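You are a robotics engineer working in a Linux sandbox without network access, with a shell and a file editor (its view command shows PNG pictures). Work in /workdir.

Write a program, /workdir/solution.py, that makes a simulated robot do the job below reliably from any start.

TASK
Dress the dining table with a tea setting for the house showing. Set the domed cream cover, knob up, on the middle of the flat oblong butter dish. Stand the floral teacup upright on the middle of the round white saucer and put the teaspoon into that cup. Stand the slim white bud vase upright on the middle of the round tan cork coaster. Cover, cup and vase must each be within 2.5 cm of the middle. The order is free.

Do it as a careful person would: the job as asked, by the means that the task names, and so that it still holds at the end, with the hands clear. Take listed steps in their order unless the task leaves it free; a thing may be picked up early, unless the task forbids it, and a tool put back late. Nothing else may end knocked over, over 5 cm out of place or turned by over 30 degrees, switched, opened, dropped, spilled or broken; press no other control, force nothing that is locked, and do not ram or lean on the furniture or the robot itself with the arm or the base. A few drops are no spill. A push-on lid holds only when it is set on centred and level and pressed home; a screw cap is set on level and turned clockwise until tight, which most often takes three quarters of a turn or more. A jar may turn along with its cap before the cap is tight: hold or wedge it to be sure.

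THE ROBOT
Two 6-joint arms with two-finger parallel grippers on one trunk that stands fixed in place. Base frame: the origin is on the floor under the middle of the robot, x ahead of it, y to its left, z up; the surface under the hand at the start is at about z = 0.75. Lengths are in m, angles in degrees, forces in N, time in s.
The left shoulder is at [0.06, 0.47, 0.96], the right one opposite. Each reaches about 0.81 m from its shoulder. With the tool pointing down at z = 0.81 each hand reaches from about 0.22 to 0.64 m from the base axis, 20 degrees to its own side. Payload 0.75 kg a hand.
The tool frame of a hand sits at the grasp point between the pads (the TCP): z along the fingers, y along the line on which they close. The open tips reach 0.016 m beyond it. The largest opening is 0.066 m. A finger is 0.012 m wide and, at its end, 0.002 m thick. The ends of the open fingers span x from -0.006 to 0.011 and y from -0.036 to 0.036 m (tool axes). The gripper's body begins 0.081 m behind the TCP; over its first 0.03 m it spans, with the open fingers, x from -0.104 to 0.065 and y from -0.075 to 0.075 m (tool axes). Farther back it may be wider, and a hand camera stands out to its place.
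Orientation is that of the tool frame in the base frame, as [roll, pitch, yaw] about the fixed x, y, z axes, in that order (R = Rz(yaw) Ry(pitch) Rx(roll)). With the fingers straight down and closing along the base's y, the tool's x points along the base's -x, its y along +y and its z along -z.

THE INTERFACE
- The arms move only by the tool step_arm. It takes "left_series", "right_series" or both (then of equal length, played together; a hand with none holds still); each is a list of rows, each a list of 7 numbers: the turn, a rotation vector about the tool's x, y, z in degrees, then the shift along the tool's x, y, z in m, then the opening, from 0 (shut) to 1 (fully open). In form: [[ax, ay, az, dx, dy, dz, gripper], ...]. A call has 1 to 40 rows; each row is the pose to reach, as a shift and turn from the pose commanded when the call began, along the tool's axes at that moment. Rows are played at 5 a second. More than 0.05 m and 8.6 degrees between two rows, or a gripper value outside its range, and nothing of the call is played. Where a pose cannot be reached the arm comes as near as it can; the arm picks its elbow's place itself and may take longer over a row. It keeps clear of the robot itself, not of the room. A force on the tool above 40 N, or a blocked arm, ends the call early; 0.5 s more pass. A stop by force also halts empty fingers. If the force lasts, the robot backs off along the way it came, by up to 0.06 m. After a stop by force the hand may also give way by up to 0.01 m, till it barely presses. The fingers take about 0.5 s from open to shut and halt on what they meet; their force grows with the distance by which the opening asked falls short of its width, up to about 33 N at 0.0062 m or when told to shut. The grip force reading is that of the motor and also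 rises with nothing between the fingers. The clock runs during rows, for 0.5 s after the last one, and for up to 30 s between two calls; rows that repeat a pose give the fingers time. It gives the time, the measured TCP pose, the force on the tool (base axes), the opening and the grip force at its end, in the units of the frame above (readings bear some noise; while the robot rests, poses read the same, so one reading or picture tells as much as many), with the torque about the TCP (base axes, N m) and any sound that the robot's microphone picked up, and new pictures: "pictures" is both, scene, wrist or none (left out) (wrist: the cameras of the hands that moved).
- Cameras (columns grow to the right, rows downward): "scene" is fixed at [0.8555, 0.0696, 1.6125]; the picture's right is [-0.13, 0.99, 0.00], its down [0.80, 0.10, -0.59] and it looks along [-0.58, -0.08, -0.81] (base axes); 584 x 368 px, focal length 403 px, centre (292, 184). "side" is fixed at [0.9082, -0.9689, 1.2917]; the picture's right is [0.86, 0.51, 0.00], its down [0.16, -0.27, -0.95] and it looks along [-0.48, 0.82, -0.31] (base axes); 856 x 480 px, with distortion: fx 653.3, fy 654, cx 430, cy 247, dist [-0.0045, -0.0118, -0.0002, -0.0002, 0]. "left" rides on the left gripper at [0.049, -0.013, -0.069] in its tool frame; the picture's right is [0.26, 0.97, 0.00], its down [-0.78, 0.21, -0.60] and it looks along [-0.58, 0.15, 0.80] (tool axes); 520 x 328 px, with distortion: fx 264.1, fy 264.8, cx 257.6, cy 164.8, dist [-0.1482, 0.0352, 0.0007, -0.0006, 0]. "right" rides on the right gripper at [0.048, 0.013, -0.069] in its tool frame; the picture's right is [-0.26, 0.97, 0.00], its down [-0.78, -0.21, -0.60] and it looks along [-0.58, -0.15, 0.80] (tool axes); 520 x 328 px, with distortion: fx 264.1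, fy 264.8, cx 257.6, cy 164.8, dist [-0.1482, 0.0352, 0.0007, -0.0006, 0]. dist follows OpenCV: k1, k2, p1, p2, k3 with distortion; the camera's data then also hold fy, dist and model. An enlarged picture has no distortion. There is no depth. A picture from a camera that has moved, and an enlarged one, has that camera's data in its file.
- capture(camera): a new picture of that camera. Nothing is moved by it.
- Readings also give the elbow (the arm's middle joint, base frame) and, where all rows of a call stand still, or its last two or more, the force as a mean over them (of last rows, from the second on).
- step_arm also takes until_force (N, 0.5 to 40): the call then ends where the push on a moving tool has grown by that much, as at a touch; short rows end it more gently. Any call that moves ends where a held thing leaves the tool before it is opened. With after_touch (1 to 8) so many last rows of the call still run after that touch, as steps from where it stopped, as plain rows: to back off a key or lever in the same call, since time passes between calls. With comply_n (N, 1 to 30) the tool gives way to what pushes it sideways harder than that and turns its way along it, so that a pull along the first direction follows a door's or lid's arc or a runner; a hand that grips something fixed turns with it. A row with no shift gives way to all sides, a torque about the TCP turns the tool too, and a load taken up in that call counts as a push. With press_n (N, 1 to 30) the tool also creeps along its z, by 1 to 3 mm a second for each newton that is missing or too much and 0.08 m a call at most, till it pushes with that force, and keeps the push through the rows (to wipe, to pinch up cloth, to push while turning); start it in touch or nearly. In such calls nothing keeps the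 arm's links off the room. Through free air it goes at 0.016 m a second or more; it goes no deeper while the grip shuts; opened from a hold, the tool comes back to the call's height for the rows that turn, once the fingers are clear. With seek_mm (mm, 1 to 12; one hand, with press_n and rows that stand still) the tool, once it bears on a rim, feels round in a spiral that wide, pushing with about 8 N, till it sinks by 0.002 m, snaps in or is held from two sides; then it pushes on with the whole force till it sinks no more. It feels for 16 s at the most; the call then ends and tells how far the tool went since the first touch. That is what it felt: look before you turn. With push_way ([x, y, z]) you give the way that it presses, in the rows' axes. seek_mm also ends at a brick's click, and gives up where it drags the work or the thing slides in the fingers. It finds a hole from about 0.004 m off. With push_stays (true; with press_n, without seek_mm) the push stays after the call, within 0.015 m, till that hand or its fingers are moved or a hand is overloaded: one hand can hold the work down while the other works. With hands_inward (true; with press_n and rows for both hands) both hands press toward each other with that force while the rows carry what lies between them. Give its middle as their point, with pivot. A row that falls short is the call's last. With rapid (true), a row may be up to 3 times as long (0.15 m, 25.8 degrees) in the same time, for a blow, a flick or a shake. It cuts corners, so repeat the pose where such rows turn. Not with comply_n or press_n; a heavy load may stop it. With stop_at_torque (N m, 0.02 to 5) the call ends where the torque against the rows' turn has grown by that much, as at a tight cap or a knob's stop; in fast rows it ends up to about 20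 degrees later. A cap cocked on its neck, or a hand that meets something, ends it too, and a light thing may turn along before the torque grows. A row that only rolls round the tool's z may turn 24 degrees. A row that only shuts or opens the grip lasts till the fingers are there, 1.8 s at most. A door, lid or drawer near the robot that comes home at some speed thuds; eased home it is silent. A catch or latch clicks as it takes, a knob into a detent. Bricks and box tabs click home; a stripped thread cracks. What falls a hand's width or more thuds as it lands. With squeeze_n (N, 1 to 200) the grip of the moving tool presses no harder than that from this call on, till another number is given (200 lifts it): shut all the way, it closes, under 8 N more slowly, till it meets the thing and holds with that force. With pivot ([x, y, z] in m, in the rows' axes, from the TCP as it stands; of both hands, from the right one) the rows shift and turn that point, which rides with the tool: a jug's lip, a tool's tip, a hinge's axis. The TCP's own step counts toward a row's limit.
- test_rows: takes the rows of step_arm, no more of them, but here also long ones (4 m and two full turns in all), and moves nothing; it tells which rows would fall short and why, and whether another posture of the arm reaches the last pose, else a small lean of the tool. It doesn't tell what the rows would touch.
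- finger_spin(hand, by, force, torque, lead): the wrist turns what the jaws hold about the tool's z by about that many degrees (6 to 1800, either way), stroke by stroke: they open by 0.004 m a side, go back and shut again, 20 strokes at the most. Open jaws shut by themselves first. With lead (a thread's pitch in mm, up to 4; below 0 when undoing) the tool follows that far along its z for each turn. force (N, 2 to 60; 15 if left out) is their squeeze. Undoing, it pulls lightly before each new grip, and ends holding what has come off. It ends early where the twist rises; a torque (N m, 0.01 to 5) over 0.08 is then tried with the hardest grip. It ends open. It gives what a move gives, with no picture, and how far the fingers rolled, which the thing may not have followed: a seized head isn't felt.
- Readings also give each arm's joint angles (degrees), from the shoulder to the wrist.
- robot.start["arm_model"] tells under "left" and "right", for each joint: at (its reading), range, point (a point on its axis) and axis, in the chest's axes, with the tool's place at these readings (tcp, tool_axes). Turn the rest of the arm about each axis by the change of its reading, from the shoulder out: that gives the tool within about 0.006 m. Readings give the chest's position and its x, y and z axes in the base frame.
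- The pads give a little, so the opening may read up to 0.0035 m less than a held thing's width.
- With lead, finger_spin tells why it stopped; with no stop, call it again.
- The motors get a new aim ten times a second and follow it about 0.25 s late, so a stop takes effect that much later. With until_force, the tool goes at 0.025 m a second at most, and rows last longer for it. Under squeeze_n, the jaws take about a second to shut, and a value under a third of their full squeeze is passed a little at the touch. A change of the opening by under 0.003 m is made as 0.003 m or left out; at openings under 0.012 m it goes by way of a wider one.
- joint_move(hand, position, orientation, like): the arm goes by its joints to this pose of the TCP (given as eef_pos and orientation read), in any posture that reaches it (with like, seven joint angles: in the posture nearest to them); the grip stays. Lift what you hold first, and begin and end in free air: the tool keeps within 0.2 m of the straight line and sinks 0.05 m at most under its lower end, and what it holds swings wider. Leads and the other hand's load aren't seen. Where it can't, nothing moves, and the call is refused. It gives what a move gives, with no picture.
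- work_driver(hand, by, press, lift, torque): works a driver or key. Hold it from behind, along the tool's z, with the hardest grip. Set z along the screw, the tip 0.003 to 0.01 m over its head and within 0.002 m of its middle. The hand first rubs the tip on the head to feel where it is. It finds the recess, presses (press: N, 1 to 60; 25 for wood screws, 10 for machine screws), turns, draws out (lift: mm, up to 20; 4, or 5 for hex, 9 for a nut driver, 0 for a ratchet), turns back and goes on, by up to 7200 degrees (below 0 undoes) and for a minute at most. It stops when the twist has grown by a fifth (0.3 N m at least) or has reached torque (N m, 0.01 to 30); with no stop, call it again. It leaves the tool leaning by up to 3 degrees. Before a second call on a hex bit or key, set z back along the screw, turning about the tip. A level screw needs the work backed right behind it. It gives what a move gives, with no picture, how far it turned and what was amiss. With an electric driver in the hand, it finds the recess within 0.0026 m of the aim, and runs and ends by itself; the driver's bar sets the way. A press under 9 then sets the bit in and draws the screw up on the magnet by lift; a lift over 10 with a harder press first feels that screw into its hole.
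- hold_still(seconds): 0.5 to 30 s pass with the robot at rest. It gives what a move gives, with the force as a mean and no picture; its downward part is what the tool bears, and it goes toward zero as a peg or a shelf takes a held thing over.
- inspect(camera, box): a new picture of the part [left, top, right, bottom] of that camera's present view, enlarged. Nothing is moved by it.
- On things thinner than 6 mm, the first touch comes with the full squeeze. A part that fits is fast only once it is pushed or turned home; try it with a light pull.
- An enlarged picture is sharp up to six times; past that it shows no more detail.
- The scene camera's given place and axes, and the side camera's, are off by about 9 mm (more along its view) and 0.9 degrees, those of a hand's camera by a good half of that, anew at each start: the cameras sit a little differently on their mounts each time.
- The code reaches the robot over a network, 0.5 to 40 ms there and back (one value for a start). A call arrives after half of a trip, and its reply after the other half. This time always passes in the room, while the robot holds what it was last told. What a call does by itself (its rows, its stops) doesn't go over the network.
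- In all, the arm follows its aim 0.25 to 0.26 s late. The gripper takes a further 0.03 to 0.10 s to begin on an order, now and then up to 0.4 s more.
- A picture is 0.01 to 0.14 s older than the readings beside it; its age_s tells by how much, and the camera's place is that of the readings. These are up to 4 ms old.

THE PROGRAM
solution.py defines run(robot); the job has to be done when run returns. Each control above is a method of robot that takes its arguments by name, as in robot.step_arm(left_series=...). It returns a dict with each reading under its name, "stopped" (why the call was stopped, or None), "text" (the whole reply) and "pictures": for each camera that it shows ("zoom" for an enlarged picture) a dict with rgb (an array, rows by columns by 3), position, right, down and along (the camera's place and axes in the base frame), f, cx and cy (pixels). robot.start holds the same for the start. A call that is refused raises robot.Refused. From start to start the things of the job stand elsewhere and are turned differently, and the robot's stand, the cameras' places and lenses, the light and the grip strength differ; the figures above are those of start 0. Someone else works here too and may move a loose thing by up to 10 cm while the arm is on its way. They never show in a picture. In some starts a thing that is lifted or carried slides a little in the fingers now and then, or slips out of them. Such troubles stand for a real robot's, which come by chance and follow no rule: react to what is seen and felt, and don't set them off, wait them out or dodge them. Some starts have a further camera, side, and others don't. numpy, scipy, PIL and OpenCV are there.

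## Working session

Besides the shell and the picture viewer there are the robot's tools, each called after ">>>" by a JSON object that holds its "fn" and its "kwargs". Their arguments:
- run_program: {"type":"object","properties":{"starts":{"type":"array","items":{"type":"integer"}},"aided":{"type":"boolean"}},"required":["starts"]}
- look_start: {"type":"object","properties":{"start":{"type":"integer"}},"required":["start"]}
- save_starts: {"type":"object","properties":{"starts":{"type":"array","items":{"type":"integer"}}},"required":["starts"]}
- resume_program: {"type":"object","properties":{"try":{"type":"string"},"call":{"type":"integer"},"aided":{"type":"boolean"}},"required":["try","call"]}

Start 0 reads:
time: 0.0
left_eef_pos: [0.3569, 0.2189, 1.0457]
left_orientation: [179.5, -0.5, 179.9]
left_ft_force: [0.1, 0.0, 0.1]
left_ft_torque: [-0.02, 0.01, 0.01]
left_gripper_width: 0.066
left_grip_force: 0.1
left_joint angles: [40.2, 6.1, 0.0, 85.1, 0.0, 89.5, 40.1]
left_elbow: [0.1299, 0.4109, 1.252]
right_eef_pos: [0.3326, -0.1211, 1.0023]
right_orientation: [-179.6, -0.4, 179.7]
right_ft_force: [-0.5, -0.4, -0.2]
right_ft_torque: [-0.03, 0.05, 0.02]
right_gripper_width: 0.066
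right_grip_force: 0.0
right_joint angles: [51.9, 17.3, 0.0, 77.8, 0.1, 85.5, 52.2]
right_elbow: [0.1501, -0.355, 1.2291]
chest position: [0.0001, -0.0001, 0.9601]
chest axes: [[1.0, 0.0, 0.0], [0.0, 1.0, 0.0], [0.0, 0.0, 1.0]]
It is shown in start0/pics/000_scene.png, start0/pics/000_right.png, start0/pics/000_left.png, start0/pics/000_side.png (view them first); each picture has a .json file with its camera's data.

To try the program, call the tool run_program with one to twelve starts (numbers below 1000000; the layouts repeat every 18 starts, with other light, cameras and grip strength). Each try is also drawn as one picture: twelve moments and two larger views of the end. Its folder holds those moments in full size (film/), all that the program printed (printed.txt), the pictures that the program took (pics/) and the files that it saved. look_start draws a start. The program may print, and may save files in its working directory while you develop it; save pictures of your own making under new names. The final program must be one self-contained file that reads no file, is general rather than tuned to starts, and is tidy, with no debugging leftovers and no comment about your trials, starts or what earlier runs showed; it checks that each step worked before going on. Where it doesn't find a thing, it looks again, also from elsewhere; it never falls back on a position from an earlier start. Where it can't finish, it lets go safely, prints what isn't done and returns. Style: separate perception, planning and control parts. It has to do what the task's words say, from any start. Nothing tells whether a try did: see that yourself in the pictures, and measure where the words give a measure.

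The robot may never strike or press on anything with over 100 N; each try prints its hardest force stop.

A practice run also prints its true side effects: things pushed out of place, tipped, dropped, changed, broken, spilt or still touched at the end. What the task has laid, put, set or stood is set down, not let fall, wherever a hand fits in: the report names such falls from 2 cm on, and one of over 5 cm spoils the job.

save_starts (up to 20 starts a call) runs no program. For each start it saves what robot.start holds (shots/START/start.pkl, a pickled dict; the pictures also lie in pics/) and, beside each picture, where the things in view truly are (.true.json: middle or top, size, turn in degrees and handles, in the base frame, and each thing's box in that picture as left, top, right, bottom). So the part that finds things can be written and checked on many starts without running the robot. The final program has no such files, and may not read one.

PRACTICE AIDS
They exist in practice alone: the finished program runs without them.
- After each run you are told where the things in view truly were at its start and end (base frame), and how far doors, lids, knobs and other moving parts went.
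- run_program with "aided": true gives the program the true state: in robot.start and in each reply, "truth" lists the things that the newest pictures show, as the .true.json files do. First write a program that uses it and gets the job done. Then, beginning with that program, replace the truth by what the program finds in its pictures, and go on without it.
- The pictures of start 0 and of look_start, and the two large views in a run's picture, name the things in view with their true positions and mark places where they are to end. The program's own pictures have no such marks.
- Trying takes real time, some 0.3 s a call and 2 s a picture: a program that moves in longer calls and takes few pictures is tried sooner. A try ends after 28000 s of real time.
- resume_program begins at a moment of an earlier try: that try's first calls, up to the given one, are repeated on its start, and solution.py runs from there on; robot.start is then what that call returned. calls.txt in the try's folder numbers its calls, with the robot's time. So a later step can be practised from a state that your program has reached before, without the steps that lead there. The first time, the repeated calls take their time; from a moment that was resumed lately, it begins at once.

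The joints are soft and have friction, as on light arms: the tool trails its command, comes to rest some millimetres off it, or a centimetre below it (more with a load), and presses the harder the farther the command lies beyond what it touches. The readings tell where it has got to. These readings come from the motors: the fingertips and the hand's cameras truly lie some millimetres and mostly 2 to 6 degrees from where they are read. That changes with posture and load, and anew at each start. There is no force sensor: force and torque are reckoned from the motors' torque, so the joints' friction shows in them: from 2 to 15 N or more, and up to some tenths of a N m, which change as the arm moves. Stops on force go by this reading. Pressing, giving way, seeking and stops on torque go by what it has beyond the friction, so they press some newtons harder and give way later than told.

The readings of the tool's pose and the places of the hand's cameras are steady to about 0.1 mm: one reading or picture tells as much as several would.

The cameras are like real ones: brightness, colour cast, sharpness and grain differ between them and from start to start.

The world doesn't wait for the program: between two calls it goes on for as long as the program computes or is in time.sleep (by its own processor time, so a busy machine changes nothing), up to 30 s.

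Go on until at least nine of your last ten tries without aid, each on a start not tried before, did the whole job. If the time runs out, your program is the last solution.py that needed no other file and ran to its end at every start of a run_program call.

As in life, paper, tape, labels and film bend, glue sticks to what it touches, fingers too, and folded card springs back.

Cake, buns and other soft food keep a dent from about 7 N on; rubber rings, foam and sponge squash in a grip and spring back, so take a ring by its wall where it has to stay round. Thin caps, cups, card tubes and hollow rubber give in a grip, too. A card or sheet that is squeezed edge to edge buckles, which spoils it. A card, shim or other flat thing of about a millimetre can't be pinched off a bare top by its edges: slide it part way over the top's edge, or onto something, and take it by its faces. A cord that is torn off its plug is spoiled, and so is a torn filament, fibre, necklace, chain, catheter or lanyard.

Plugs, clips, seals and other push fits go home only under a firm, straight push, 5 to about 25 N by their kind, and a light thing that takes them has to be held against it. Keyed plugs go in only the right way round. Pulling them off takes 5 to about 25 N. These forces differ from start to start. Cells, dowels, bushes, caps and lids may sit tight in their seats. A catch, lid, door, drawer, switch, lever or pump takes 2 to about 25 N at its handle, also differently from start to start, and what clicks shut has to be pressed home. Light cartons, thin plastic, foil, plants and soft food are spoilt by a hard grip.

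```bash
cd /workdir; ls -laR . | head -50; cat start0/pics/*.json; nproc; free -g; python3 -c "import numpy, scipy, cv2, PIL; print(numpy.__version__, scipy.__version__, cv2.__version__, PIL.__version__)"; python3 --version; pip list 2>/dev/null
```

```text
.:
total 16
drwxr-xr-x  4 agent agent 4096 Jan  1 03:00 .
drwxr-xr-x 22 root  root  4096 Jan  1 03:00 ..
drwxr-xr-x  2 agent agent 4096 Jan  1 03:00 pics
drwxr-xr-x  3 agent agent 4096 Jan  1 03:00 start0

./pics:
total 8
drwxr-xr-x 2 agent agent 4096 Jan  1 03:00 .
drwxr-xr-x 4 agent agent 4096 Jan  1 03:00 ..

./start0:
total 12
drwxr-xr-x 3 agent agent 4096 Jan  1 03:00 .
drwxr-xr-x 4 agent agent 4096 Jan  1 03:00 ..
drwxr-xr-x 2 agent agent 4096 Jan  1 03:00 pics

./start0/pics:
total 1428
drwxr-xr-x 2 agent agent   4096 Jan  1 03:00 .
drwxr-xr-x 3 agent agent   4096 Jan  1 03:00 ..
-rw-r--r-- 1 agent agent    274 Jan  1  1970 000_left.json
-rw-r--r-- 1 agent agent 206005 Jan  1  1970 000_left.png
-rw-r--r-- 1 agent agent    280 Jan  1  1970 000_right.json
-rw-r--r-- 1 agent agent 238204 Jan  1  1970 000_right.png
-rw-r--r-- 1 agent agent    197 Jan  1  1970 000_scene.json
-rw-r--r-- 1 agent agent 352210 Jan  1  1970 000_scene.png
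-rw-r--r-- 1 agent agent    278 Jan  1  1970 000_side.json
-rw-r--r-- 1 agent agent 630844 Jan  1  1970 000_side.png
{"position": [0.3074, 0.205, 1.1148], "right": [-0.2549, 0.9669, 0.0091], "down": [0.7808, 0.2002, 0.5918], "along": [0.5704, 0.158, -0.806], "f": 264.1, "cx": 257.6, "cy": 164.8, "fy": 264.8, "dist": [-0.1482, 0.0352, 0.0007, -0.0006, 0], "model": "radial", "age_s": 0.064}{"position": [0.2855, -0.1078, 1.0729], "right": [0.2609, 0.9653, -0.0096], "down": [0.7788, -0.2046, 0.5929], "along": [0.5704, -0.1622, -0.8052], "f": 264.1, "cx": 257.6, "cy": 164.8, "fy": 264.8, "dist": [-0.1482, 0.0352, 0.0007, -0.0006, 0], "model": "radial", "age_s": 0.069}{"position": [0.8555, 0.0696, 1.6125], "right": [-0.1286, 0.9917, 0.0], "down": [0.8029, 0.1041, -0.587], "along": [-0.5821, -0.0755, -0.8096], "f": 402.6, "cx": 292.0, "cy": 184.0, "age_s": 0.065}{"position": [0.9082, -0.9689, 1.2917], "right": [0.8625, 0.506, 0.0], "down": [0.1582, -0.2697, -0.9499], "along": [-0.4806, 0.8193, -0.3127], "f": 653.3, "cx": 430.0, "cy": 247.0, "fy": 654.0, "dist": [-0.0045, -0.0118, -0.0002, -0.0002, 0], "model": "radial", "age_s": 0.065}2
               total        used        free      shared  buff/cache   available
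Mem:               3           0           3           0           0           3
Swap:              0           0           0
2.3.5 1.16.1 4.12.0 12.3.0
Python 3.13.15
```

View /workdir/start0/pics/000_scene.png

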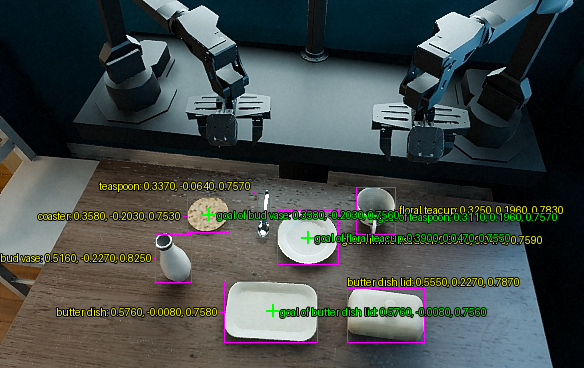

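View /workdir/start0/pics/000_right.png

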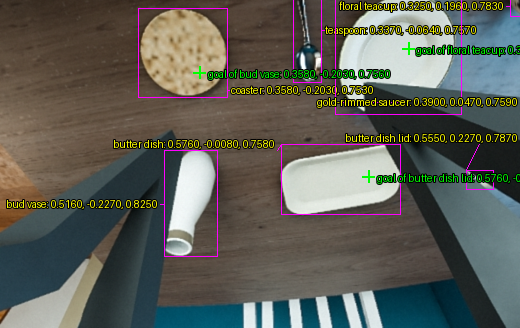

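View /workdir/start0/pics/000_left.png

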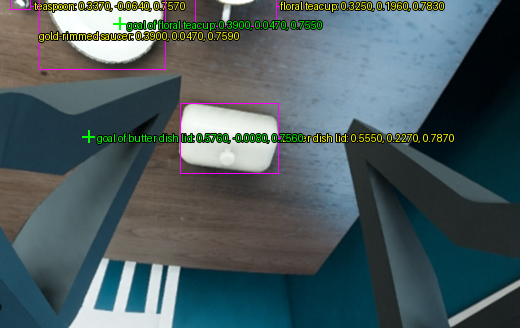

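View /workdir/start0/pics/000_side.png

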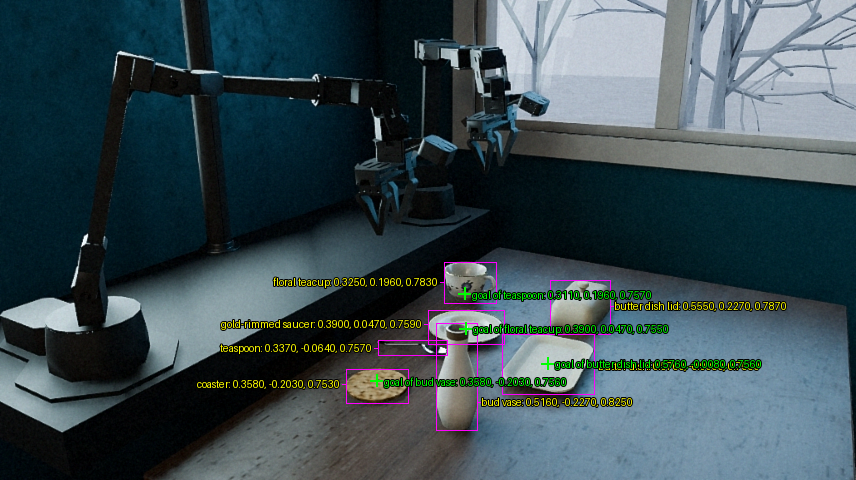

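>>> {"fn": "save_starts", "kwargs": {"starts": [0,1,2,3,4,5,6,7,8,9,10,11,12,13,14,15,16,17,18,19]}}

```text
shots/0: start.pkl, pics/000_scene.true.json, pics/000_right.true.json, pics/000_left.true.json, pics/000_side.true.json
shots/1: start.pkl, pics/000_scene.true.json, pics/000_right.true.json, pics/000_left.true.json, pics/000_side.true.json
shots/2: start.pkl, pics/000_scene.true.json, pics/000_right.true.json, pics/000_left.true.json, pics/000_side.true.json
shots/3: start.pkl, pics/000_scene.true.json, pics/000_right.true.json, pics/000_left.true.json, pics/000_side.true.json
shots/4: start.pkl, pics/000_scene.true.json, pics/000_right.true.json, pics/000_left.true.json, pics/000_side.true.json
shots/5: start.pkl, pics/000_scene.true.json, pics/000_right.true.json, pics/000_left.true.json, pics/000_side.true.json
shots/6: start.pkl, pics/000_scene.true.json, pics/000_right.true.json, pics/000_left.true.json, pics/000_side.true.json
shots/7: start.pkl, pics/000_scene.true.json, pics/000_right.true.json, pics/000_left.true.json, pics/000_side.true.json
shots/8: start.pkl, pics/000_scene.true.json, pics/000_right.true.json, pics/000_left.true.json, pics/000_side.true.json
shots/9: start.pkl, pics/000_scene.true.json, pics/000_right.true.json, pics/000_left.true.json, pics/000_side.true.json
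shots/10: start.pkl, pics/000_scene.true.json, pics/000_right.true.json, pics/000_left.true.json, pics/000_side.true.json
shots/11: start.pkl, pics/000_scene.true.json, pics/000_right.true.json, pics/000_left.true.json, pics/000_side.true.json
shots/12: start.pkl, pics/000_scene.true.json, pics/000_right.true.json, pics/000_left.true.json, pics/000_side.true.json
shots/13: start.pkl, pics/000_scene.true.json, pics/000_right.true.json, pics/000_left.true.json, pics/000_side.true.json
shots/14: start.pkl, pics/000_scene.true.json, pics/000_right.true.json, pics/000_left.true.json, pics/000_side.true.json
shots/15: start.pkl, pics/000_scene.true.json, pics/000_right.true.json, pics/000_left.true.json, pics/000_side.true.json
shots/16: start.pkl, pics/000_scene.true.json, pics/000_right.true.json, pics/000_left.true.json, pics/000_side.true.json
shots/17: start.pkl, pics/000_scene.true.json, pics/000_right.true.json, pics/000_left.true.json, pics/000_side.true.json
shots/18: start.pkl, pics/000_scene.true.json, pics/000_right.true.json, pics/000_left.true.json, pics/000_side.true.json
shots/19: start.pkl, pics/000_scene.true.json, pics/000_right.true.json, pics/000_left.true.json, pics/000_side.true.json
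```

```bash
cd /workdir; ls -R shots/0; cat shots/0/pics/000_scene.true.json; python3 -c "
import pickle, numpy as np
s=pickle.load(open('shots/0/start.pkl','rb'))
def show(d,ind=0):
    for k,v in d.items():
        if isinstance(v,dict):
            print(' '*ind+str(k)+':'); show(v,ind+2)
        elif isinstance(v,np.ndarray): print(' '*ind+str(k),v.shape,v.dtype, v if v.size<20 else '')
        else: print(' '*ind+str(k),repr(v))
show(s)
"
```

```text
shots/0:
pics
start.pkl

shots/0/pics:
000_left.json
000_left.png
000_left.true.json
000_right.json
000_right.png
000_right.true.json
000_scene.json
000_scene.png
000_scene.true.json
000_side.json
000_side.png
000_side.true.json
{"time_s": 0.0, "things": [{"name": "butter dish lid", "centre": [0.555, 0.227, 0.787], "size": [0.15, 0.086, 0.075], "yaw": 90.0, "tilt": 0, "foot_top_z": [0.75, 0.824], "handles": [[0.555, 0.227, 0.82]], "box": [347, 288, 424, 342]}, {"name": "butter dish", "top": [0.576, -0.008, 0.756], "size": [0.134, 0.07], "yaw": 94.0}, {"name": "floral teacup", "centre": [0.325, 0.196, 0.783], "size": [0.117, 0.088, 0.066], "yaw": 0.0, "tilt": 0, "foot_top_z": [0.75, 0.816], "box": [356, 187, 395, 234]}, {"name": "saucer", "top": [0.39, 0.047, 0.755], "size": [0.069, 0.069], "yaw": 0.0}, {"name": "teaspoon", "centre": [0.337, -0.064, 0.757], "size": [0.14, 0.029, 0.014], "yaw": 5.0, "tilt": 0, "foot_top_z": [0.75, 0.764], "handles": [[0.318, -0.066, 0.757]], "box": [257, 191, 269, 237]}, {"name": "bud vase", "centre": [0.516, -0.227, 0.825], "size": [0.06, 0.058, 0.15], "yaw": -13.0, "tilt": 0, "foot_top_z": [0.75, 0.9], "box": [155, 234, 191, 282]}, {"name": "coaster", "top": [0.358, -0.203, 0.756], "size": [0.08, 0.08], "yaw": 74.0}, {"name": "coaster", "centre": [0.358, -0.203, 0.753], "size": [0.1,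 0.1, 0.006], "yaw": 74.0, "tilt": 0, "foot_top_z": [0.75, 0.756], "box": [187, 197, 229, 232]}, {"name": "gold-rimmed saucer", "centre": [0.39, 0.047, 0.759], "size": [0.144, 0.144, 0.018], "yaw": 0.0, "tilt": 0, "foot_top_z": [0.75, 0.768], "box": [277, 210, 338, 264]}, {"name": "butter dish", "centre": [0.576, -0.008, 0.758], "size": [0.19, 0.12, 0.016], "yaw": 94.0, "tilt": 0, "foot_top_z": [0.75, 0.766], "box": [224, 281, 317, 342]}]}stopped None
text 'time: 0.0\nleft_eef_pos: [0.3569, 0.2189, 1.0457]\nleft_orientation: [179.5, -0.5, 179.9]\nleft_ft_force: [0.1, 0.0, 0.1]\nleft_ft_torque: [-0.02, 0.01, 0.01]\nleft_gripper_width: 0.066\nleft_grip_force: 0.1\nleft_joint angles: [40.2, 6.1, 0.0, 85.1, 0.0, 89.5, 40.1]\nleft_elbow: [0.1299, 0.4109, 1.252]\nright_eef_pos: [0.3326, -0.1211, 1.0023]\nright_orientation: [-179.6, -0.4, 179.7]\nright_ft_force: [-0.5, -0.4, -0.2]\nright_ft_torque: [-0.03, 0.05, 0.02]\nright_gripper_width: 0.066\nright_grip_force: 0.0\nright_joint angles: [51.9, 17.3, 0.0, 77.8, 0.1, 85.5, 52.2]\nright_elbow: [0.1501, -0.355, 1.2291]\nchest position: [0.0001, -0.0001, 0.9601]\nchest axes: [[1.0, 0.0, 0.0], [0.0, 1.0, 0.0], [0.0, 0.0, 1.0]]'
time 0.0
left_eef_pos [0.3569, 0.2189, 1.0457]
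left_orientation [179.5, -0.5, 179.9]
left_ft_force [0.1, 0.0, 0.1]
left_ft_torque [-0.02, 0.01, 0.01]
left_gripper_width 0.066
left_grip_force 0.1
left_joint angles [40.2, 6.1, 0.0, 85.1, 0.0, 89.5, 40.1]
left_elbow [0.1299, 0.4109, 1.252]
right_eef_pos [0.3326, -0.1211, 1.0023]
right_orientation [-179.6, -0.4, 179.7]
right_ft_force [-0.5, -0.4, -0.2]
right_ft_torque [-0.03, 0.05, 0.02]
right_gripper_width 0.066
right_grip_force 0.0
right_joint angles [51.9, 17.3, 0.0, 77.8, 0.1, 85.5, 52.2]
right_elbow [0.1501, -0.355, 1.2291]
chest position [0.0001, -0.0001, 0.9601]
chest axes [[1.0, 0.0, 0.0], [0.0, 1.0, 0.0], [0.0, 0.0, 1.0]]
pictures:
  scene:
    position (3,) float64 [0.8555 0.0696 1.6125]
    right (3,) float64 [-0.1286  0.9917  0.    ]
    down (3,) float64 [ 0.8029  0.1041 -0.587 ]
    along (3,) float64 [-0.5821 -0.0755 -0.8096]
    f 402.6
    cx 292.0
    cy 184.0
    age_s 0.065
    rgb (368, 584, 3) uint8 
  right:
    position (3,) float64 [ 0.2855 -0.1078  1.0729]
    right (3,) float64 [ 0.2609  0.9653 -0.0096]
    down (3,) float64 [ 0.7788 -0.2046  0.5929]
    along (3,) float64 [ 0.5704 -0.1622 -0.8052]
    f 264.1
    cx 257.6
    cy 164.8
    fy 264.8
    dist (5,) float64 [-0.1482  0.0352  0.0007 -0.0006  0.    ]
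    model 'radial'
    age_s 0.069
    rgb (328, 520, 3) uint8 
  left:
    position (3,) float64 [0.3074 0.205  1.1148]
    right (3,) float64 [-0.2549  0.9669  0.0091]
    down (3,) float64 [0.7808 0.2002 0.5918]
    along (3,) float64 [ 0.5704  0.158  -0.806 ]
    f 264.1
    cx 257.6
    cy 164.8
    fy 264.8
    dist (5,) float64 [-0.1482  0.0352  0.0007 -0.0006  0.    ]
    model 'radial'
    age_s 0.064
    rgb (328, 520, 3) uint8 
  side:
    position (3,) float64 [ 0.9082 -0.9689  1.2917]
    right (3,) float64 [0.8625 0.506  0.    ]
    down (3,) float64 [ 0.1582 -0.2697 -0.9499]
    along (3,) float64 [-0.4806  0.8193 -0.3127]
    f 653.3
    cx 430.0
    cy 247.0
    fy 654.0
    dist (5,) float64 [-0.0045 -0.0118 -0.0002 -0.0002  0.    ]
    model 'radial'
    age_s 0.065
    rgb (480, 856, 3) uint8 
arm_model:
  left:
    at [40.23, 6.13, 0.0, 85.1, -0.02, 89.46, 40.12]
    range [[-175.0, 175.0], [-104.0, 70.0], [0.0, 0.0], [2.0, 178.0], [-175.0, 175.0], [-105.0, 126.0], [-175.0, 175.0]]
    point [[0.06, 0.47, -0.048], [0.06, 0.47, 0.0], [0.06, 0.47, 0.0], [0.1297, 0.4111, 0.2919], [0.2823, 0.2819, 0.2876], [0.3587, 0.2174, 0.2855], [0.3577, 0.2182, 0.1807]]
    axis [[0.0, 0.0, -1.0], [0.6459, 0.7635, 0.0], [0.0, 0.0, 0.0], [0.6459, 0.7635, 0.0], [-0.7633, 0.6457, 0.0215], [0.6459, 0.7635, 0.0004], [0.009, -0.0081, 0.9999]]
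    slides [False, False, False, False, False, False, False]
    tcp [0.3569, 0.219, 0.0857]
    tool_axes [[-1.0, 0.001, 0.0082], [0.0011, 1.0, 0.0081], [-0.0082, 0.0081, -0.9999]]
  right:
    at [51.93, 17.33, 0.0, 77.76, 0.11, 85.53, 52.18]
    range [[-175.0, 175.0], [-104.0, 70.0], [0.0, 0.0], [2.0, 178.0], [-175.0, 175.0], [-105.0, 126.0], [-175.0, 175.0]]
    point [[0.06, -0.47, -0.0481], [0.06, -0.47, 0.0], [0.06, -0.47, 0.0], [0.1501, -0.3549, 0.2686], [0.273, -0.1981, 0.2509], [0.3344, -0.1196, 0.242], [0.3335, -0.1204, 0.1373]]
    axis [[0.0, 0.0, 1.0], [-0.7873, 0.6166, 0.0], [0.0, 0.0, 0.0], [-0.7873, 0.6166, 0.0], [0.6141, 0.7842, -0.0887], [-0.7872, 0.6167, 0.0018], [-0.0081, -0.0074, -0.9999]]
    slides [False, False, False, False, False, False, False]
    tcp [0.3328, -0.1211, 0.0423]
    tool_axes [[-1.0, 0.0053, 0.0073], [0.0052, 1.0, -0.0074], [-0.0073, -0.0074, -0.9999]]
```

```bash
cd /workdir; python3 -c "
import pickle, json, numpy as np
from PIL import Image
for i in range(20):
    s=pickle.load(open(f'shots/{i}/start.pkl','rb'))
    t=json.load(open(f'shots/{i}/pics/000_scene.true.json'))
    p=s['pictures']['scene']
    print('=====',i,list(s['pictures']),p['position'],p['along'],p['f'],p['rgb'].shape,'L',s['left_eef_pos'],'R',s['right_eef_pos'],s['chest position'], s['arm_model']['left']['point'][1])
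    for o in t['things']:
        if 'centre' in o: print('   ',o['name'],o['centre'],o['size'],o['yaw'],o['foot_top_z'],o.get('handles',''))
ims=[Image.open(f'shots/{i}/pics/000_scene.png').convert('RGB') for i in range(20)]
for k in range(3):
    W=Image.new('RGB',(584*3,368*3))
    for j,im in enumerate(ims[k*9:k*9+9]): W.paste(im,((j%3)*584,(j//3)*368))
    W.save(f'/tmp/m{k}.png')
"
```

```text
===== 0 ['scene', 'right', 'left', 'side'] [0.8555 0.0696 1.6125] [-0.5821 -0.0755 -0.8096] 402.6 (368, 584, 3) L [0.3569, 0.2189, 1.0457] R [0.3326, -0.1211, 1.0023] [0.0001, -0.0001, 0.9601] [0.06, 0.47, 0.0]
    butter dish lid [0.555, 0.227, 0.787] [0.15, 0.086, 0.075] 90.0 [0.75, 0.824] [[0.555, 0.227, 0.82]]
    floral teacup [0.325, 0.196, 0.783] [0.117, 0.088, 0.066] 0.0 [0.75, 0.816] 
    teaspoon [0.337, -0.064, 0.757] [0.14, 0.029, 0.014] 5.0 [0.75, 0.764] [[0.318, -0.066, 0.757]]
    bud vase [0.516, -0.227, 0.825] [0.06, 0.058, 0.15] -13.0 [0.75, 0.9] 
    coaster [0.358, -0.203, 0.753] [0.1, 0.1, 0.006] 74.0 [0.75, 0.756] 
    gold-rimmed saucer [0.39, 0.047, 0.759] [0.144, 0.144, 0.018] 0.0 [0.75, 0.768] 
    butter dish [0.576, -0.008, 0.758] [0.19, 0.12, 0.016] 94.0 [0.75, 0.766] 
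===== 1 ['scene', 'right', 'left', 'side'] [0.9718 0.1632 1.5736] [-0.6103 -0.1793 -0.7716] 422.8 (368, 584, 3) L [0.3626, 0.2085, 1.0526] R [0.3403, -0.0981, 1.0309] [-0.0001, 0.0, 0.96] [0.06, 0.47, 0.0]
    butter dish lid [0.578, 0.299, 0.787] [0.15, 0.086, 0.075] 90.0 [0.75, 0.824] [[0.578, 0.299, 0.82]]
    floral teacup [0.357, 0.248, 0.783] [0.117, 0.088, 0.066] 0.0 [0.75, 0.816] 
    teaspoon [0.339, -0.118, 0.757] [0.14, 0.029, 0.014] -178.0 [0.75, 0.764] [[0.358, -0.117, 0.757]]
    bud vase [0.64, -0.25, 0.825] [0.06, 0.058, 0.15] -116.0 [0.75, 0.9] 
    gold-rimmed saucer [0.418, 0.019, 0.759] [0.144, 0.144, 0.018] 87.0 [0.75, 0.768] 
    coaster [0.424, -0.21, 0.753] [0.1, 0.1, 0.006] -107.0 [0.75, 0.756] 
    butter dish [0.604, 0.076, 0.758] [0.19, 0.12, 0.016] -116.0 [0.75, 0.766] 
===== 2 ['scene', 'right', 'left', 'side'] [0.7863 0.6054 1.7514] [-0.3933 -0.5205 -0.7579] 479.5 (368, 584, 3) L [0.3586, 0.6754, 0.9886] R [0.3395, -0.2443, 1.0383] [-0.0, 0.0, 0.96] [0.06, 0.47, 0.0]
    butter dish lid [0.566, 0.16, 0.787] [0.15, 0.086, 0.075] 90.0 [0.75, 0.824] [[0.566, 0.16, 0.82]]
    floral teacup [0.402, 0.188, 0.783] [0.117, 0.088, 0.066] 0.0 [0.75, 0.816] 
    teaspoon [0.336, -0.228, 0.757] [0.14, 0.029, 0.014] -85.0 [0.75, 0.764] [[0.334, -0.209, 0.757]]
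    bud vase [0.551, -0.29, 0.825] [0.06, 0.058, 0.15] -82.0 [0.75, 0.9] 
    coaster [0.418, -0.385, 0.753] [0.1, 0.1, 0.006] 77.0 [0.75, 0.756] 
    butter dish [0.56, -0.138, 0.758] [0.19, 0.12, 0.016] 14.0 [0.75, 0.766] 
    gold-rimmed saucer [0.35, 0.001, 0.759] [0.144, 0.144, 0.018] -18.0 [0.75, 0.768] 
===== 3 ['scene', 'right', 'left', 'side'] [0.9022 0.1184 1.5734] [-0.6011 -0.0896 -0.7941] 505.5 (368, 584, 3) L [0.3149, 0.1619, 1.1031] R [0.3373, -0.1072, 1.0425] [-0.0002, 0.0001, 0.96] [0.06, 0.47, 0.0]
    butter dish lid [0.529, 0.281, 0.787] [0.15, 0.086, 0.075] 90.0 [0.75, 0.824] [[0.529, 0.281, 0.82]]
    floral teacup [0.329, 0.23, 0.783] [0.117, 0.088, 0.066] 0.0 [0.75, 0.816] 
    teaspoon [0.37, -0.049, 0.757] [0.14, 0.029, 0.014] 0.0 [0.75, 0.764] [[0.351, -0.049, 0.757]]
    bud vase [0.472, -0.234, 0.825] [0.06, 0.058, 0.15] -177.0 [0.75, 0.9] 
    coaster [0.27, -0.177, 0.753] [0.1, 0.1, 0.006] 97.0 [0.75, 0.756] 
    gold-rimmed saucer [0.378, 0.059, 0.759] [0.144, 0.144, 0.018] -3.0 [0.75, 0.768] 
    butter dish [0.54, 0.031, 0.758] [0.19, 0.12, 0.016] 90.0 [0.75, 0.766] 
===== 4 ['scene', 'right', 'left', 'side'] [0.9269 0.4227 1.3602] [-0.6806 -0.4356 -0.5891] 422.7 (368, 584, 3) L [0.3149, 0.1627, 1.0855] R [0.3438, -0.0839, 1.0016] [0.0, 0.0003, 0.96] [0.06, 0.47, 0.0]
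    butter dish lid [0.524, 0.231, 0.787] [0.15, 0.086, 0.075] 90.0 [0.75, 0.824] [[0.524, 0.231, 0.82]]
    floral teacup [0.35, 0.291, 0.783] [0.117, 0.088, 0.066] 0.0 [0.75, 0.816] 
    teaspoon [0.378, -0.053, 0.757] [0.14, 0.029, 0.014] 180.0 [0.75, 0.764] [[0.397, -0.053, 0.757]]
    bud vase [0.512, -0.23, 0.825] [0.06, 0.058, 0.15] -20.0 [0.75, 0.9] 
    coaster [0.312, -0.139, 0.753] [0.1, 0.1, 0.006] -102.0 [0.75, 0.756] 
    gold-rimmed saucer [0.36, 0.097, 0.759] [0.144, 0.144, 0.018] 178.0 [0.75, 0.768] 
    butter dish [0.59, 0.04, 0.758] [0.19, 0.12, 0.016] 90.0 [0.75, 0.766] 
===== 5 ['scene', 'right', 'left', 'side'] [0.819  0.5641 1.3583] [-0.5504 -0.598  -0.5827] 396.2 (368, 584, 3) L [0.3379, 0.1062, 1.0414] R [0.3222, -0.1467, 1.0643] [-0.0002, 0.0001, 0.96] [0.06, 0.47, 0.0]
    butter dish lid [0.537, 0.227, 0.787] [0.15, 0.086, 0.075] 90.0 [0.75, 0.824] [[0.537, 0.227, 0.82]]
    floral teacup [0.378, 0.209, 0.783] [0.117, 0.088, 0.066] 0.0 [0.75, 0.816] 
    teaspoon [0.37, -0.152, 0.757] [0.14, 0.029, 0.014] 0.0 [0.75, 0.764] [[0.351, -0.152, 0.757]]
    bud vase [0.519, -0.273, 0.825] [0.06, 0.058, 0.15] 120.0 [0.75, 0.9] 
    gold-rimmed saucer [0.327, 0.008, 0.759] [0.144, 0.144, 0.018] 141.0 [0.75, 0.768] 
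    coaster [0.311, -0.293, 0.753] [0.1, 0.1, 0.006] -179.0 [0.75, 0.756] 
    butter dish [0.568, -0.087, 0.758] [0.19, 0.12, 0.016] 98.0 [0.75, 0.766] 
===== 6 ['scene', 'right', 'left', 'side'] [1.2872 0.026  1.4316] [-0.8539  0.0381 -0.519 ] 470.9 (368, 584, 3) L [0.2791, 0.6219, 1.0378] R [0.3624, -0.2083, 1.0033] [-0.0001, 0.0002, 0.9599] [0.06, 0.47, 0.0]
    butter dish lid [0.619, 0.186, 0.787] [0.15, 0.086, 0.075] 90.0 [0.75, 0.824] [[0.619, 0.186, 0.82]]
    floral teacup [0.45, 0.132, 0.783] [0.117, 0.088, 0.066] 0.0 [0.75, 0.816] 
    teaspoon [0.291, -0.179, 0.757] [0.14, 0.029, 0.014] 96.0 [0.75, 0.764] [[0.293, -0.198, 0.757]]
    bud vase [0.594, -0.241, 0.825] [0.06, 0.058, 0.15] -5.0 [0.75, 0.9] 
    gold-rimmed saucer [0.432, -0.145, 0.759] [0.144, 0.144, 0.018] -170.0 [0.75, 0.768] 
    coaster [0.47, -0.366, 0.753] [0.1, 0.1, 0.006] -157.0 [0.75, 0.756] 
    butter dish [0.59, -0.097, 0.758] [0.19, 0.12, 0.016] 90.0 [0.75, 0.766] 
===== 7 ['scene', 'right', 'left', 'side'] [1.0905 0.0929 1.5997] [-0.7114  0.0795 -0.6983] 434.3 (368, 584, 3) L [0.3461, 0.6961, 1.0684] R [0.3152, -0.1616, 1.0779] [0.0, 0.0, 0.96] [0.06, 0.47, 0.0]
    butter dish lid [0.537, 0.187, 0.787] [0.15, 0.086, 0.075] 90.0 [0.75, 0.824] [[0.537, 0.187, 0.82]]
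    floral teacup [0.38, 0.136, 0.783] [0.117, 0.088, 0.066] 0.0 [0.75, 0.816] 
    teaspoon [0.347, -0.163, 0.757] [0.14, 0.029, 0.014] -178.0 [0.75, 0.764] [[0.366, -0.162, 0.757]]
    bud vase [0.564, -0.222, 0.825] [0.06, 0.058, 0.15] 8.0 [0.75, 0.9] 
    gold-rimmed saucer [0.363, -0.024, 0.759] [0.144, 0.144, 0.018] 103.0 [0.75, 0.768] 
    coaster [0.428, -0.266, 0.753] [0.1, 0.1, 0.006] 100.0 [0.75, 0.756] 
    butter dish [0.574, -0.064, 0.758] [0.19, 0.12, 0.016] 84.0 [0.75, 0.766] 
===== 8 ['scene', 'right', 'left', 'side'] [1.1639 0.0323 1.8349] [-0.6636 -0.0375 -0.7471] 505.5 (368, 584, 3) L [0.3393, 0.101, 1.002] R [0.3849, -0.2191, 1.0415] [0.0003, -0.0001, 0.9602] [0.06, 0.47, 0.0]
    butter dish lid [0.511, 0.257, 0.787] [0.15, 0.086, 0.075] 90.0 [0.75, 0.824] [[0.511, 0.257, 0.82]]
    floral teacup [0.301, 0.218, 0.783] [0.117, 0.088, 0.066] 0.0 [0.75, 0.816] 
    teaspoon [0.388, -0.15, 0.757] [0.14, 0.029, 0.014] -172.0 [0.75, 0.764] [[0.407, -0.147, 0.757]]
    bud vase [0.592, -0.29, 0.825] [0.06, 0.058, 0.15] 162.0 [0.75, 0.9] 
    gold-rimmed saucer [0.366, -0.019, 0.759] [0.144, 0.144, 0.018] 4.0 [0.75, 0.768] 
    coaster [0.413, -0.302, 0.753] [0.1, 0.1, 0.006] 163.0 [0.75, 0.756] 
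    butter dish [0.582, -0.093, 0.758] [0.19, 0.12, 0.016] 87.0 [0.75, 0.766] 
===== 9 ['scene', 'right', 'left', 'side'] [1.1379 0.0886 1.6039] [-0.7035  0.0556 -0.7085] 464.3 (368, 584, 3) L [0.2632, 0.6422, 1.0301] R [0.3117, -0.1672, 1.0474] [0.0002, -0.0003, 0.9598] [0.06, 0.47, 0.0]
    butter dish lid [0.705, 0.13, 0.787] [0.15, 0.086, 0.075] 90.0 [0.75, 0.824] [[0.705, 0.13, 0.82]]
    floral teacup [0.428, 0.163, 0.783] [0.117, 0.088, 0.066] 0.0 [0.75, 0.816] 
    teaspoon [0.321, -0.168, 0.757] [0.14, 0.029, 0.014] 109.0 [0.75, 0.764] [[0.327, -0.186, 0.757]]
    bud vase [0.587, -0.192, 0.825] [0.06, 0.058, 0.15] 31.0 [0.75, 0.9] 
    coaster [0.444, -0.235, 0.753] [0.1, 0.1, 0.006] 34.0 [0.75, 0.756] 
    gold-rimmed saucer [0.44, -0.012, 0.759] [0.144, 0.144, 0.018] 0.0 [0.75, 0.768] 
    butter dish [0.59, -0.042, 0.758] [0.19, 0.12, 0.016] 90.0 [0.75, 0.766] 
===== 10 ['scene', 'right', 'left', 'side'] [1.132  0.0173 1.5978] [-0.7162  0.1487 -0.6819] 467.5 (368, 584, 3) L [0.3034, 0.7407, 1.0547] R [0.3294, -0.1293, 1.0023] [0.0001, 0.0, 0.9602] [0.06, 0.47, 0.0]
    butter dish lid [0.634, 0.251, 0.787] [0.15, 0.086, 0.075] 90.0 [0.75, 0.824] [[0.634, 0.251, 0.82]]
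    floral teacup [0.457, 0.249, 0.783] [0.117, 0.088, 0.066] 0.0 [0.75, 0.816] 
    teaspoon [0.348, -0.109, 0.757] [0.14, 0.029, 0.014] -148.0 [0.75, 0.764] [[0.364, -0.099, 0.757]]
    bud vase [0.588, -0.134, 0.825] [0.06, 0.058, 0.15] -85.0 [0.75, 0.9] 
    coaster [0.404, -0.251, 0.753] [0.1, 0.1, 0.006] -140.0 [0.75, 0.756] 
    gold-rimmed saucer [0.366, 0.062, 0.759] [0.144, 0.144, 0.018] 147.0 [0.75, 0.768] 
    butter dish [0.59, 0.041, 0.758] [0.19, 0.12, 0.016] 90.0 [0.75, 0.766] 
===== 11 ['scene', 'right', 'left', 'side'] [0.9442 0.7394 1.7592] [-0.4663 -0.5206 -0.7152] 505.5 (368, 584, 3) L [0.3191, 0.1548, 1.0675] R [0.2766, -0.0856, 1.0679] [-0.0002, 0.0, 0.9599] [0.06, 0.47, 0.0]
    butter dish lid [0.562, 0.286, 0.787] [0.15, 0.086, 0.075] 90.0 [0.75, 0.824] [[0.562, 0.286, 0.82]]
    floral teacup [0.332, 0.23, 0.783] [0.117, 0.088, 0.066] 0.0 [0.75, 0.816] 
    teaspoon [0.42, -0.1, 0.757] [0.14, 0.029, 0.014] 0.0 [0.75, 0.764] [[0.401, -0.1, 0.757]]
    bud vase [0.508, -0.289, 0.825] [0.06, 0.058, 0.15] 77.0 [0.75, 0.9] 
    gold-rimmed saucer [0.338, 0.027, 0.759] [0.144, 0.144, 0.018] 65.0 [0.75, 0.768] 
    coaster [0.379, -0.3, 0.753] [0.1, 0.1, 0.006] -12.0 [0.75, 0.756] 
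    butter dish [0.59, -0.02, 0.758] [0.19, 0.12, 0.016] 90.0 [0.75, 0.766] 
===== 12 ['scene', 'right', 'left', 'side'] [ 0.5524 -0.5192  1.3958] [-0.2194  0.7902 -0.5722] 403.8 (368, 584, 3) L [0.4499, 0.3817, 1.0269] R [0.289, 0.0181, 0.9999] [0.0001, -0.0001, 0.9602] [0.06, 0.47, 0.0]
    butter dish lid [0.54, 0.31, 0.787] [0.15, 0.086, 0.075] 90.0 [0.75, 0.824] [[0.54, 0.31, 0.82]]
    floral teacup [0.331, 0.404, 0.783] [0.117, 0.088, 0.066] 0.0 [0.75, 0.816] 
    teaspoon [0.331, 0.035, 0.757] [0.14, 0.029, 0.014] -179.0 [0.75, 0.764] [[0.35, 0.035, 0.757]]
    bud vase [0.565, -0.044, 0.825] [0.06, 0.058, 0.15] -167.0 [0.75, 0.9] 
    coaster [0.362, -0.072, 0.753] [0.1, 0.1, 0.006] 150.0 [0.75, 0.756] 
    gold-rimmed saucer [0.39, 0.156, 0.759] [0.144, 0.144, 0.018] 0.0 [0.75, 0.768] 
    butter dish [0.582, 0.119, 0.758] [0.19, 0.12, 0.016] 83.0 [0.75, 0.766] 
===== 13 ['scene', 'right', 'left', 'side'] [0.9273 0.0223 1.7545] [-0.5487  0.1331 -0.8254] 447.4 (368, 584, 3) L [0.3435, 0.6996, 1.0591] R [0.3717, -0.1918, 1.0024] [0.0001, -0.0, 0.9599] [0.06, 0.47, 0.0]
    butter dish lid [0.642, 0.286, 0.787] [0.15, 0.086, 0.075] 90.0 [0.75, 0.824] [[0.642, 0.286, 0.82]]
    floral teacup [0.349, 0.145, 0.783] [0.117, 0.088, 0.066] 0.0 [0.75, 0.816] 
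    teaspoon [0.326, -0.213, 0.757] [0.14, 0.029, 0.014] 71.0 [0.75, 0.764] [[0.32, -0.231, 0.757]]
    bud vase [0.549, -0.316, 0.825] [0.06, 0.058, 0.15] -99.0 [0.75, 0.9] 
    coaster [0.439, -0.277, 0.753] [0.1, 0.1, 0.006] 177.0 [0.75, 0.756] 
    gold-rimmed saucer [0.434, 0.002, 0.759] [0.144, 0.144, 0.018] 85.0 [0.75, 0.768] 
    butter dish [0.59, -0.041, 0.758] [0.19, 0.12, 0.016] 90.0 [0.75, 0.766] 
===== 14 ['scene', 'right', 'left', 'side'] [0.9438 0.8158 1.4699] [-0.647  -0.5063 -0.5701] 495.3 (368, 584, 3) L [0.2925, 0.7476, 0.9889] R [0.28, -0.0754, 1.065] [0.0, 0.0, 0.9598] [0.06, 0.47, 0.0]
    butter dish lid [0.586, 0.293, 0.787] [0.15, 0.086, 0.075] 90.0 [0.75, 0.824] [[0.586, 0.293, 0.82]]
    floral teacup [0.316, 0.194, 0.783] [0.117, 0.088, 0.066] 0.0 [0.75, 0.816] 
    teaspoon [0.331, -0.05, 0.757] [0.14, 0.029, 0.014] 0.0 [0.75, 0.764] [[0.312, -0.05, 0.757]]
    bud vase [0.544, -0.121, 0.825] [0.06, 0.058, 0.15] -72.0 [0.75, 0.9] 
    gold-rimmed saucer [0.351, 0.06, 0.759] [0.144, 0.144, 0.018] 0.0 [0.75, 0.768] 
    coaster [0.389, -0.206, 0.753] [0.1, 0.1, 0.006] 128.0 [0.75, 0.756] 
    butter dish [0.562, 0.066, 0.758] [0.19, 0.12, 0.016] -170.0 [0.75, 0.766] 
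===== 15 ['scene', 'right', 'left', 'side'] [0.9491 0.0509 1.6467] [-0.5816 -0.0269 -0.813 ] 481.5 (368, 584, 3) L [0.3096, 0.1733, 1.1207] R [0.3402, -0.0968, 1.0227] [0.0002, -0.0001, 0.9599] [0.06, 0.47, 0.0]
    butter dish lid [0.592, 0.312, 0.787] [0.15, 0.086, 0.075] 90.0 [0.75, 0.824] [[0.592, 0.312, 0.82]]
    floral teacup [0.545, 0.172, 0.783] [0.117, 0.088, 0.066] 0.0 [0.75, 0.816] 
    teaspoon [0.384, -0.019, 0.757] [0.14, 0.029, 0.014] -23.0 [0.75, 0.764] [[0.366, -0.012, 0.757]]
    bud vase [0.596, -0.276, 0.825] [0.06, 0.058, 0.15] 33.0 [0.75, 0.9] 
    gold-rimmed saucer [0.359, 0.133, 0.759] [0.144, 0.144, 0.018] 98.0 [0.75, 0.768] 
    coaster [0.424, -0.291, 0.753] [0.1, 0.1, 0.006] 165.0 [0.75, 0.756] 
    butter dish [0.609, -0.013, 0.758] [0.19, 0.12, 0.016] 98.0 [0.75, 0.766] 
===== 16 ['scene', 'right', 'left', 'side'] [0.9052 0.056  1.5752] [-0.6362 -0.0133 -0.7714] 474.4 (368, 584, 3) L [0.3471, 0.2338, 1.084] R [0.3499, -0.0513, 1.0265] [0.0, 0.0, 0.96] [0.06, 0.47, 0.0]
    butter dish lid [0.525, 0.286, 0.787] [0.15, 0.086, 0.075] 90.0 [0.75, 0.824] [[0.525, 0.286, 0.82]]
    floral teacup [0.314, 0.343, 0.783] [0.117, 0.088, 0.066] 0.0 [0.75, 0.816] 
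    teaspoon [0.319, -0.05, 0.757] [0.14, 0.029, 0.014] 0.0 [0.75, 0.764] [[0.3, -0.05, 0.757]]
    bud vase [0.496, -0.257, 0.825] [0.06, 0.058, 0.15] -82.0 [0.75, 0.9] 
    gold-rimmed saucer [0.339, 0.06, 0.759] [0.144, 0.144, 0.018] 0.0 [0.75, 0.768] 
    coaster [0.347, -0.217, 0.753] [0.1, 0.1, 0.006] 33.0 [0.75, 0.756] 
    butter dish [0.532, 0.003, 0.758] [0.19, 0.12, 0.016] 95.0 [0.75, 0.766] 
===== 17 ['scene', 'right', 'left', 'side'] [0.5979 0.5496 1.6181] [-0.223  -0.5344 -0.8153] 353.0 (368, 584, 3) L [0.3152, 0.1621, 1.101] R [0.3219, -0.1472, 1.0656] [-0.0001, -0.0002, 0.9599] [0.06, 0.47, 0.0]
    butter dish lid [0.65, 0.246, 0.787] [0.15, 0.086, 0.075] 90.0 [0.75, 0.824] [[0.65, 0.246, 0.82]]
    floral teacup [0.414, 0.224, 0.783] [0.117, 0.088, 0.066] 0.0 [0.75, 0.816] 
    teaspoon [0.46, -0.19, 0.757] [0.14, 0.029, 0.014] -85.0 [0.75, 0.764] [[0.458, -0.171, 0.757]]
    bud vase [0.687, -0.213, 0.825] [0.06, 0.058, 0.15] -49.0 [0.75, 0.9] 
    gold-rimmed saucer [0.34, -0.072, 0.759] [0.144, 0.144, 0.018] 8.0 [0.75, 0.768] 
    coaster [0.331, -0.247, 0.753] [0.1, 0.1, 0.006] 78.0 [0.75, 0.756] 
    butter dish [0.59, -0.032, 0.758] [0.19, 0.12, 0.016] 90.0 [0.75, 0.766] 
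===== 18 ['scene', 'right', 'left', 'side'] [ 0.735  -0.509   1.4174] [-0.4904  0.6197 -0.6127] 413.0 (368, 584, 3) L [0.3135, 0.7295, 1.0114] R [0.2653, -0.1173, 1.075] [0.0001, 0.0, 0.96] [0.06, 0.47, 0.0]
    butter dish lid [0.555, 0.227, 0.787] [0.15, 0.086, 0.075] 90.0 [0.75, 0.824] [[0.555, 0.227, 0.82]]
    floral teacup [0.325, 0.196, 0.783] [0.117, 0.088, 0.066] 0.0 [0.75, 0.816] 
    teaspoon [0.337, -0.064, 0.757] [0.14, 0.029, 0.014] 5.0 [0.75, 0.764] [[0.318, -0.066, 0.757]]
    bud vase [0.516, -0.227, 0.825] [0.06, 0.058, 0.15] -13.0 [0.75, 0.9] 
    coaster [0.358, -0.203, 0.753] [0.1, 0.1, 0.006] 74.0 [0.75, 0.756] 
    gold-rimmed saucer [0.39, 0.047, 0.759] [0.144, 0.144, 0.018] 0.0 [0.75, 0.768] 
===== 19 ['scene', 'right', 'left', 'side'] [ 1.0751 -0.0177  1.4677] [-0.766   0.0701 -0.639 ] 423.0 (368, 584, 3) L [0.38, 0.2511, 1.0416] R [0.3267, -0.1365, 1.028] [-0.0, -0.0002, 0.96] [0.06, 0.47, 0.0]
    butter dish lid [0.578, 0.299, 0.787] [0.15, 0.086, 0.075] 90.0 [0.75, 0.824] [[0.578, 0.299, 0.82]]
    floral teacup [0.357, 0.248, 0.783] [0.117, 0.088, 0.066] 0.0 [0.75, 0.816] 
    teaspoon [0.339, -0.118, 0.757] [0.14, 0.029, 0.014] -178.0 [0.75, 0.764] [[0.358, -0.117, 0.757]]
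    bud vase [0.64, -0.25, 0.825] [0.06, 0.058, 0.15] -116.0 [0.75, 0.9] 
    coaster [0.424, -0.21, 0.753] [0.1, 0.1, 0.006] -107.0 [0.75, 0.756] 
    gold-rimmed saucer [0.418, 0.019, 0.759] [0.144, 0.144, 0.018] 87.0 [0.75, 0.768] 
    butter dish [0.604, 0.076, 0.758] [0.19, 0.12, 0.016] -116.0 [0.75, 0.766] 
```

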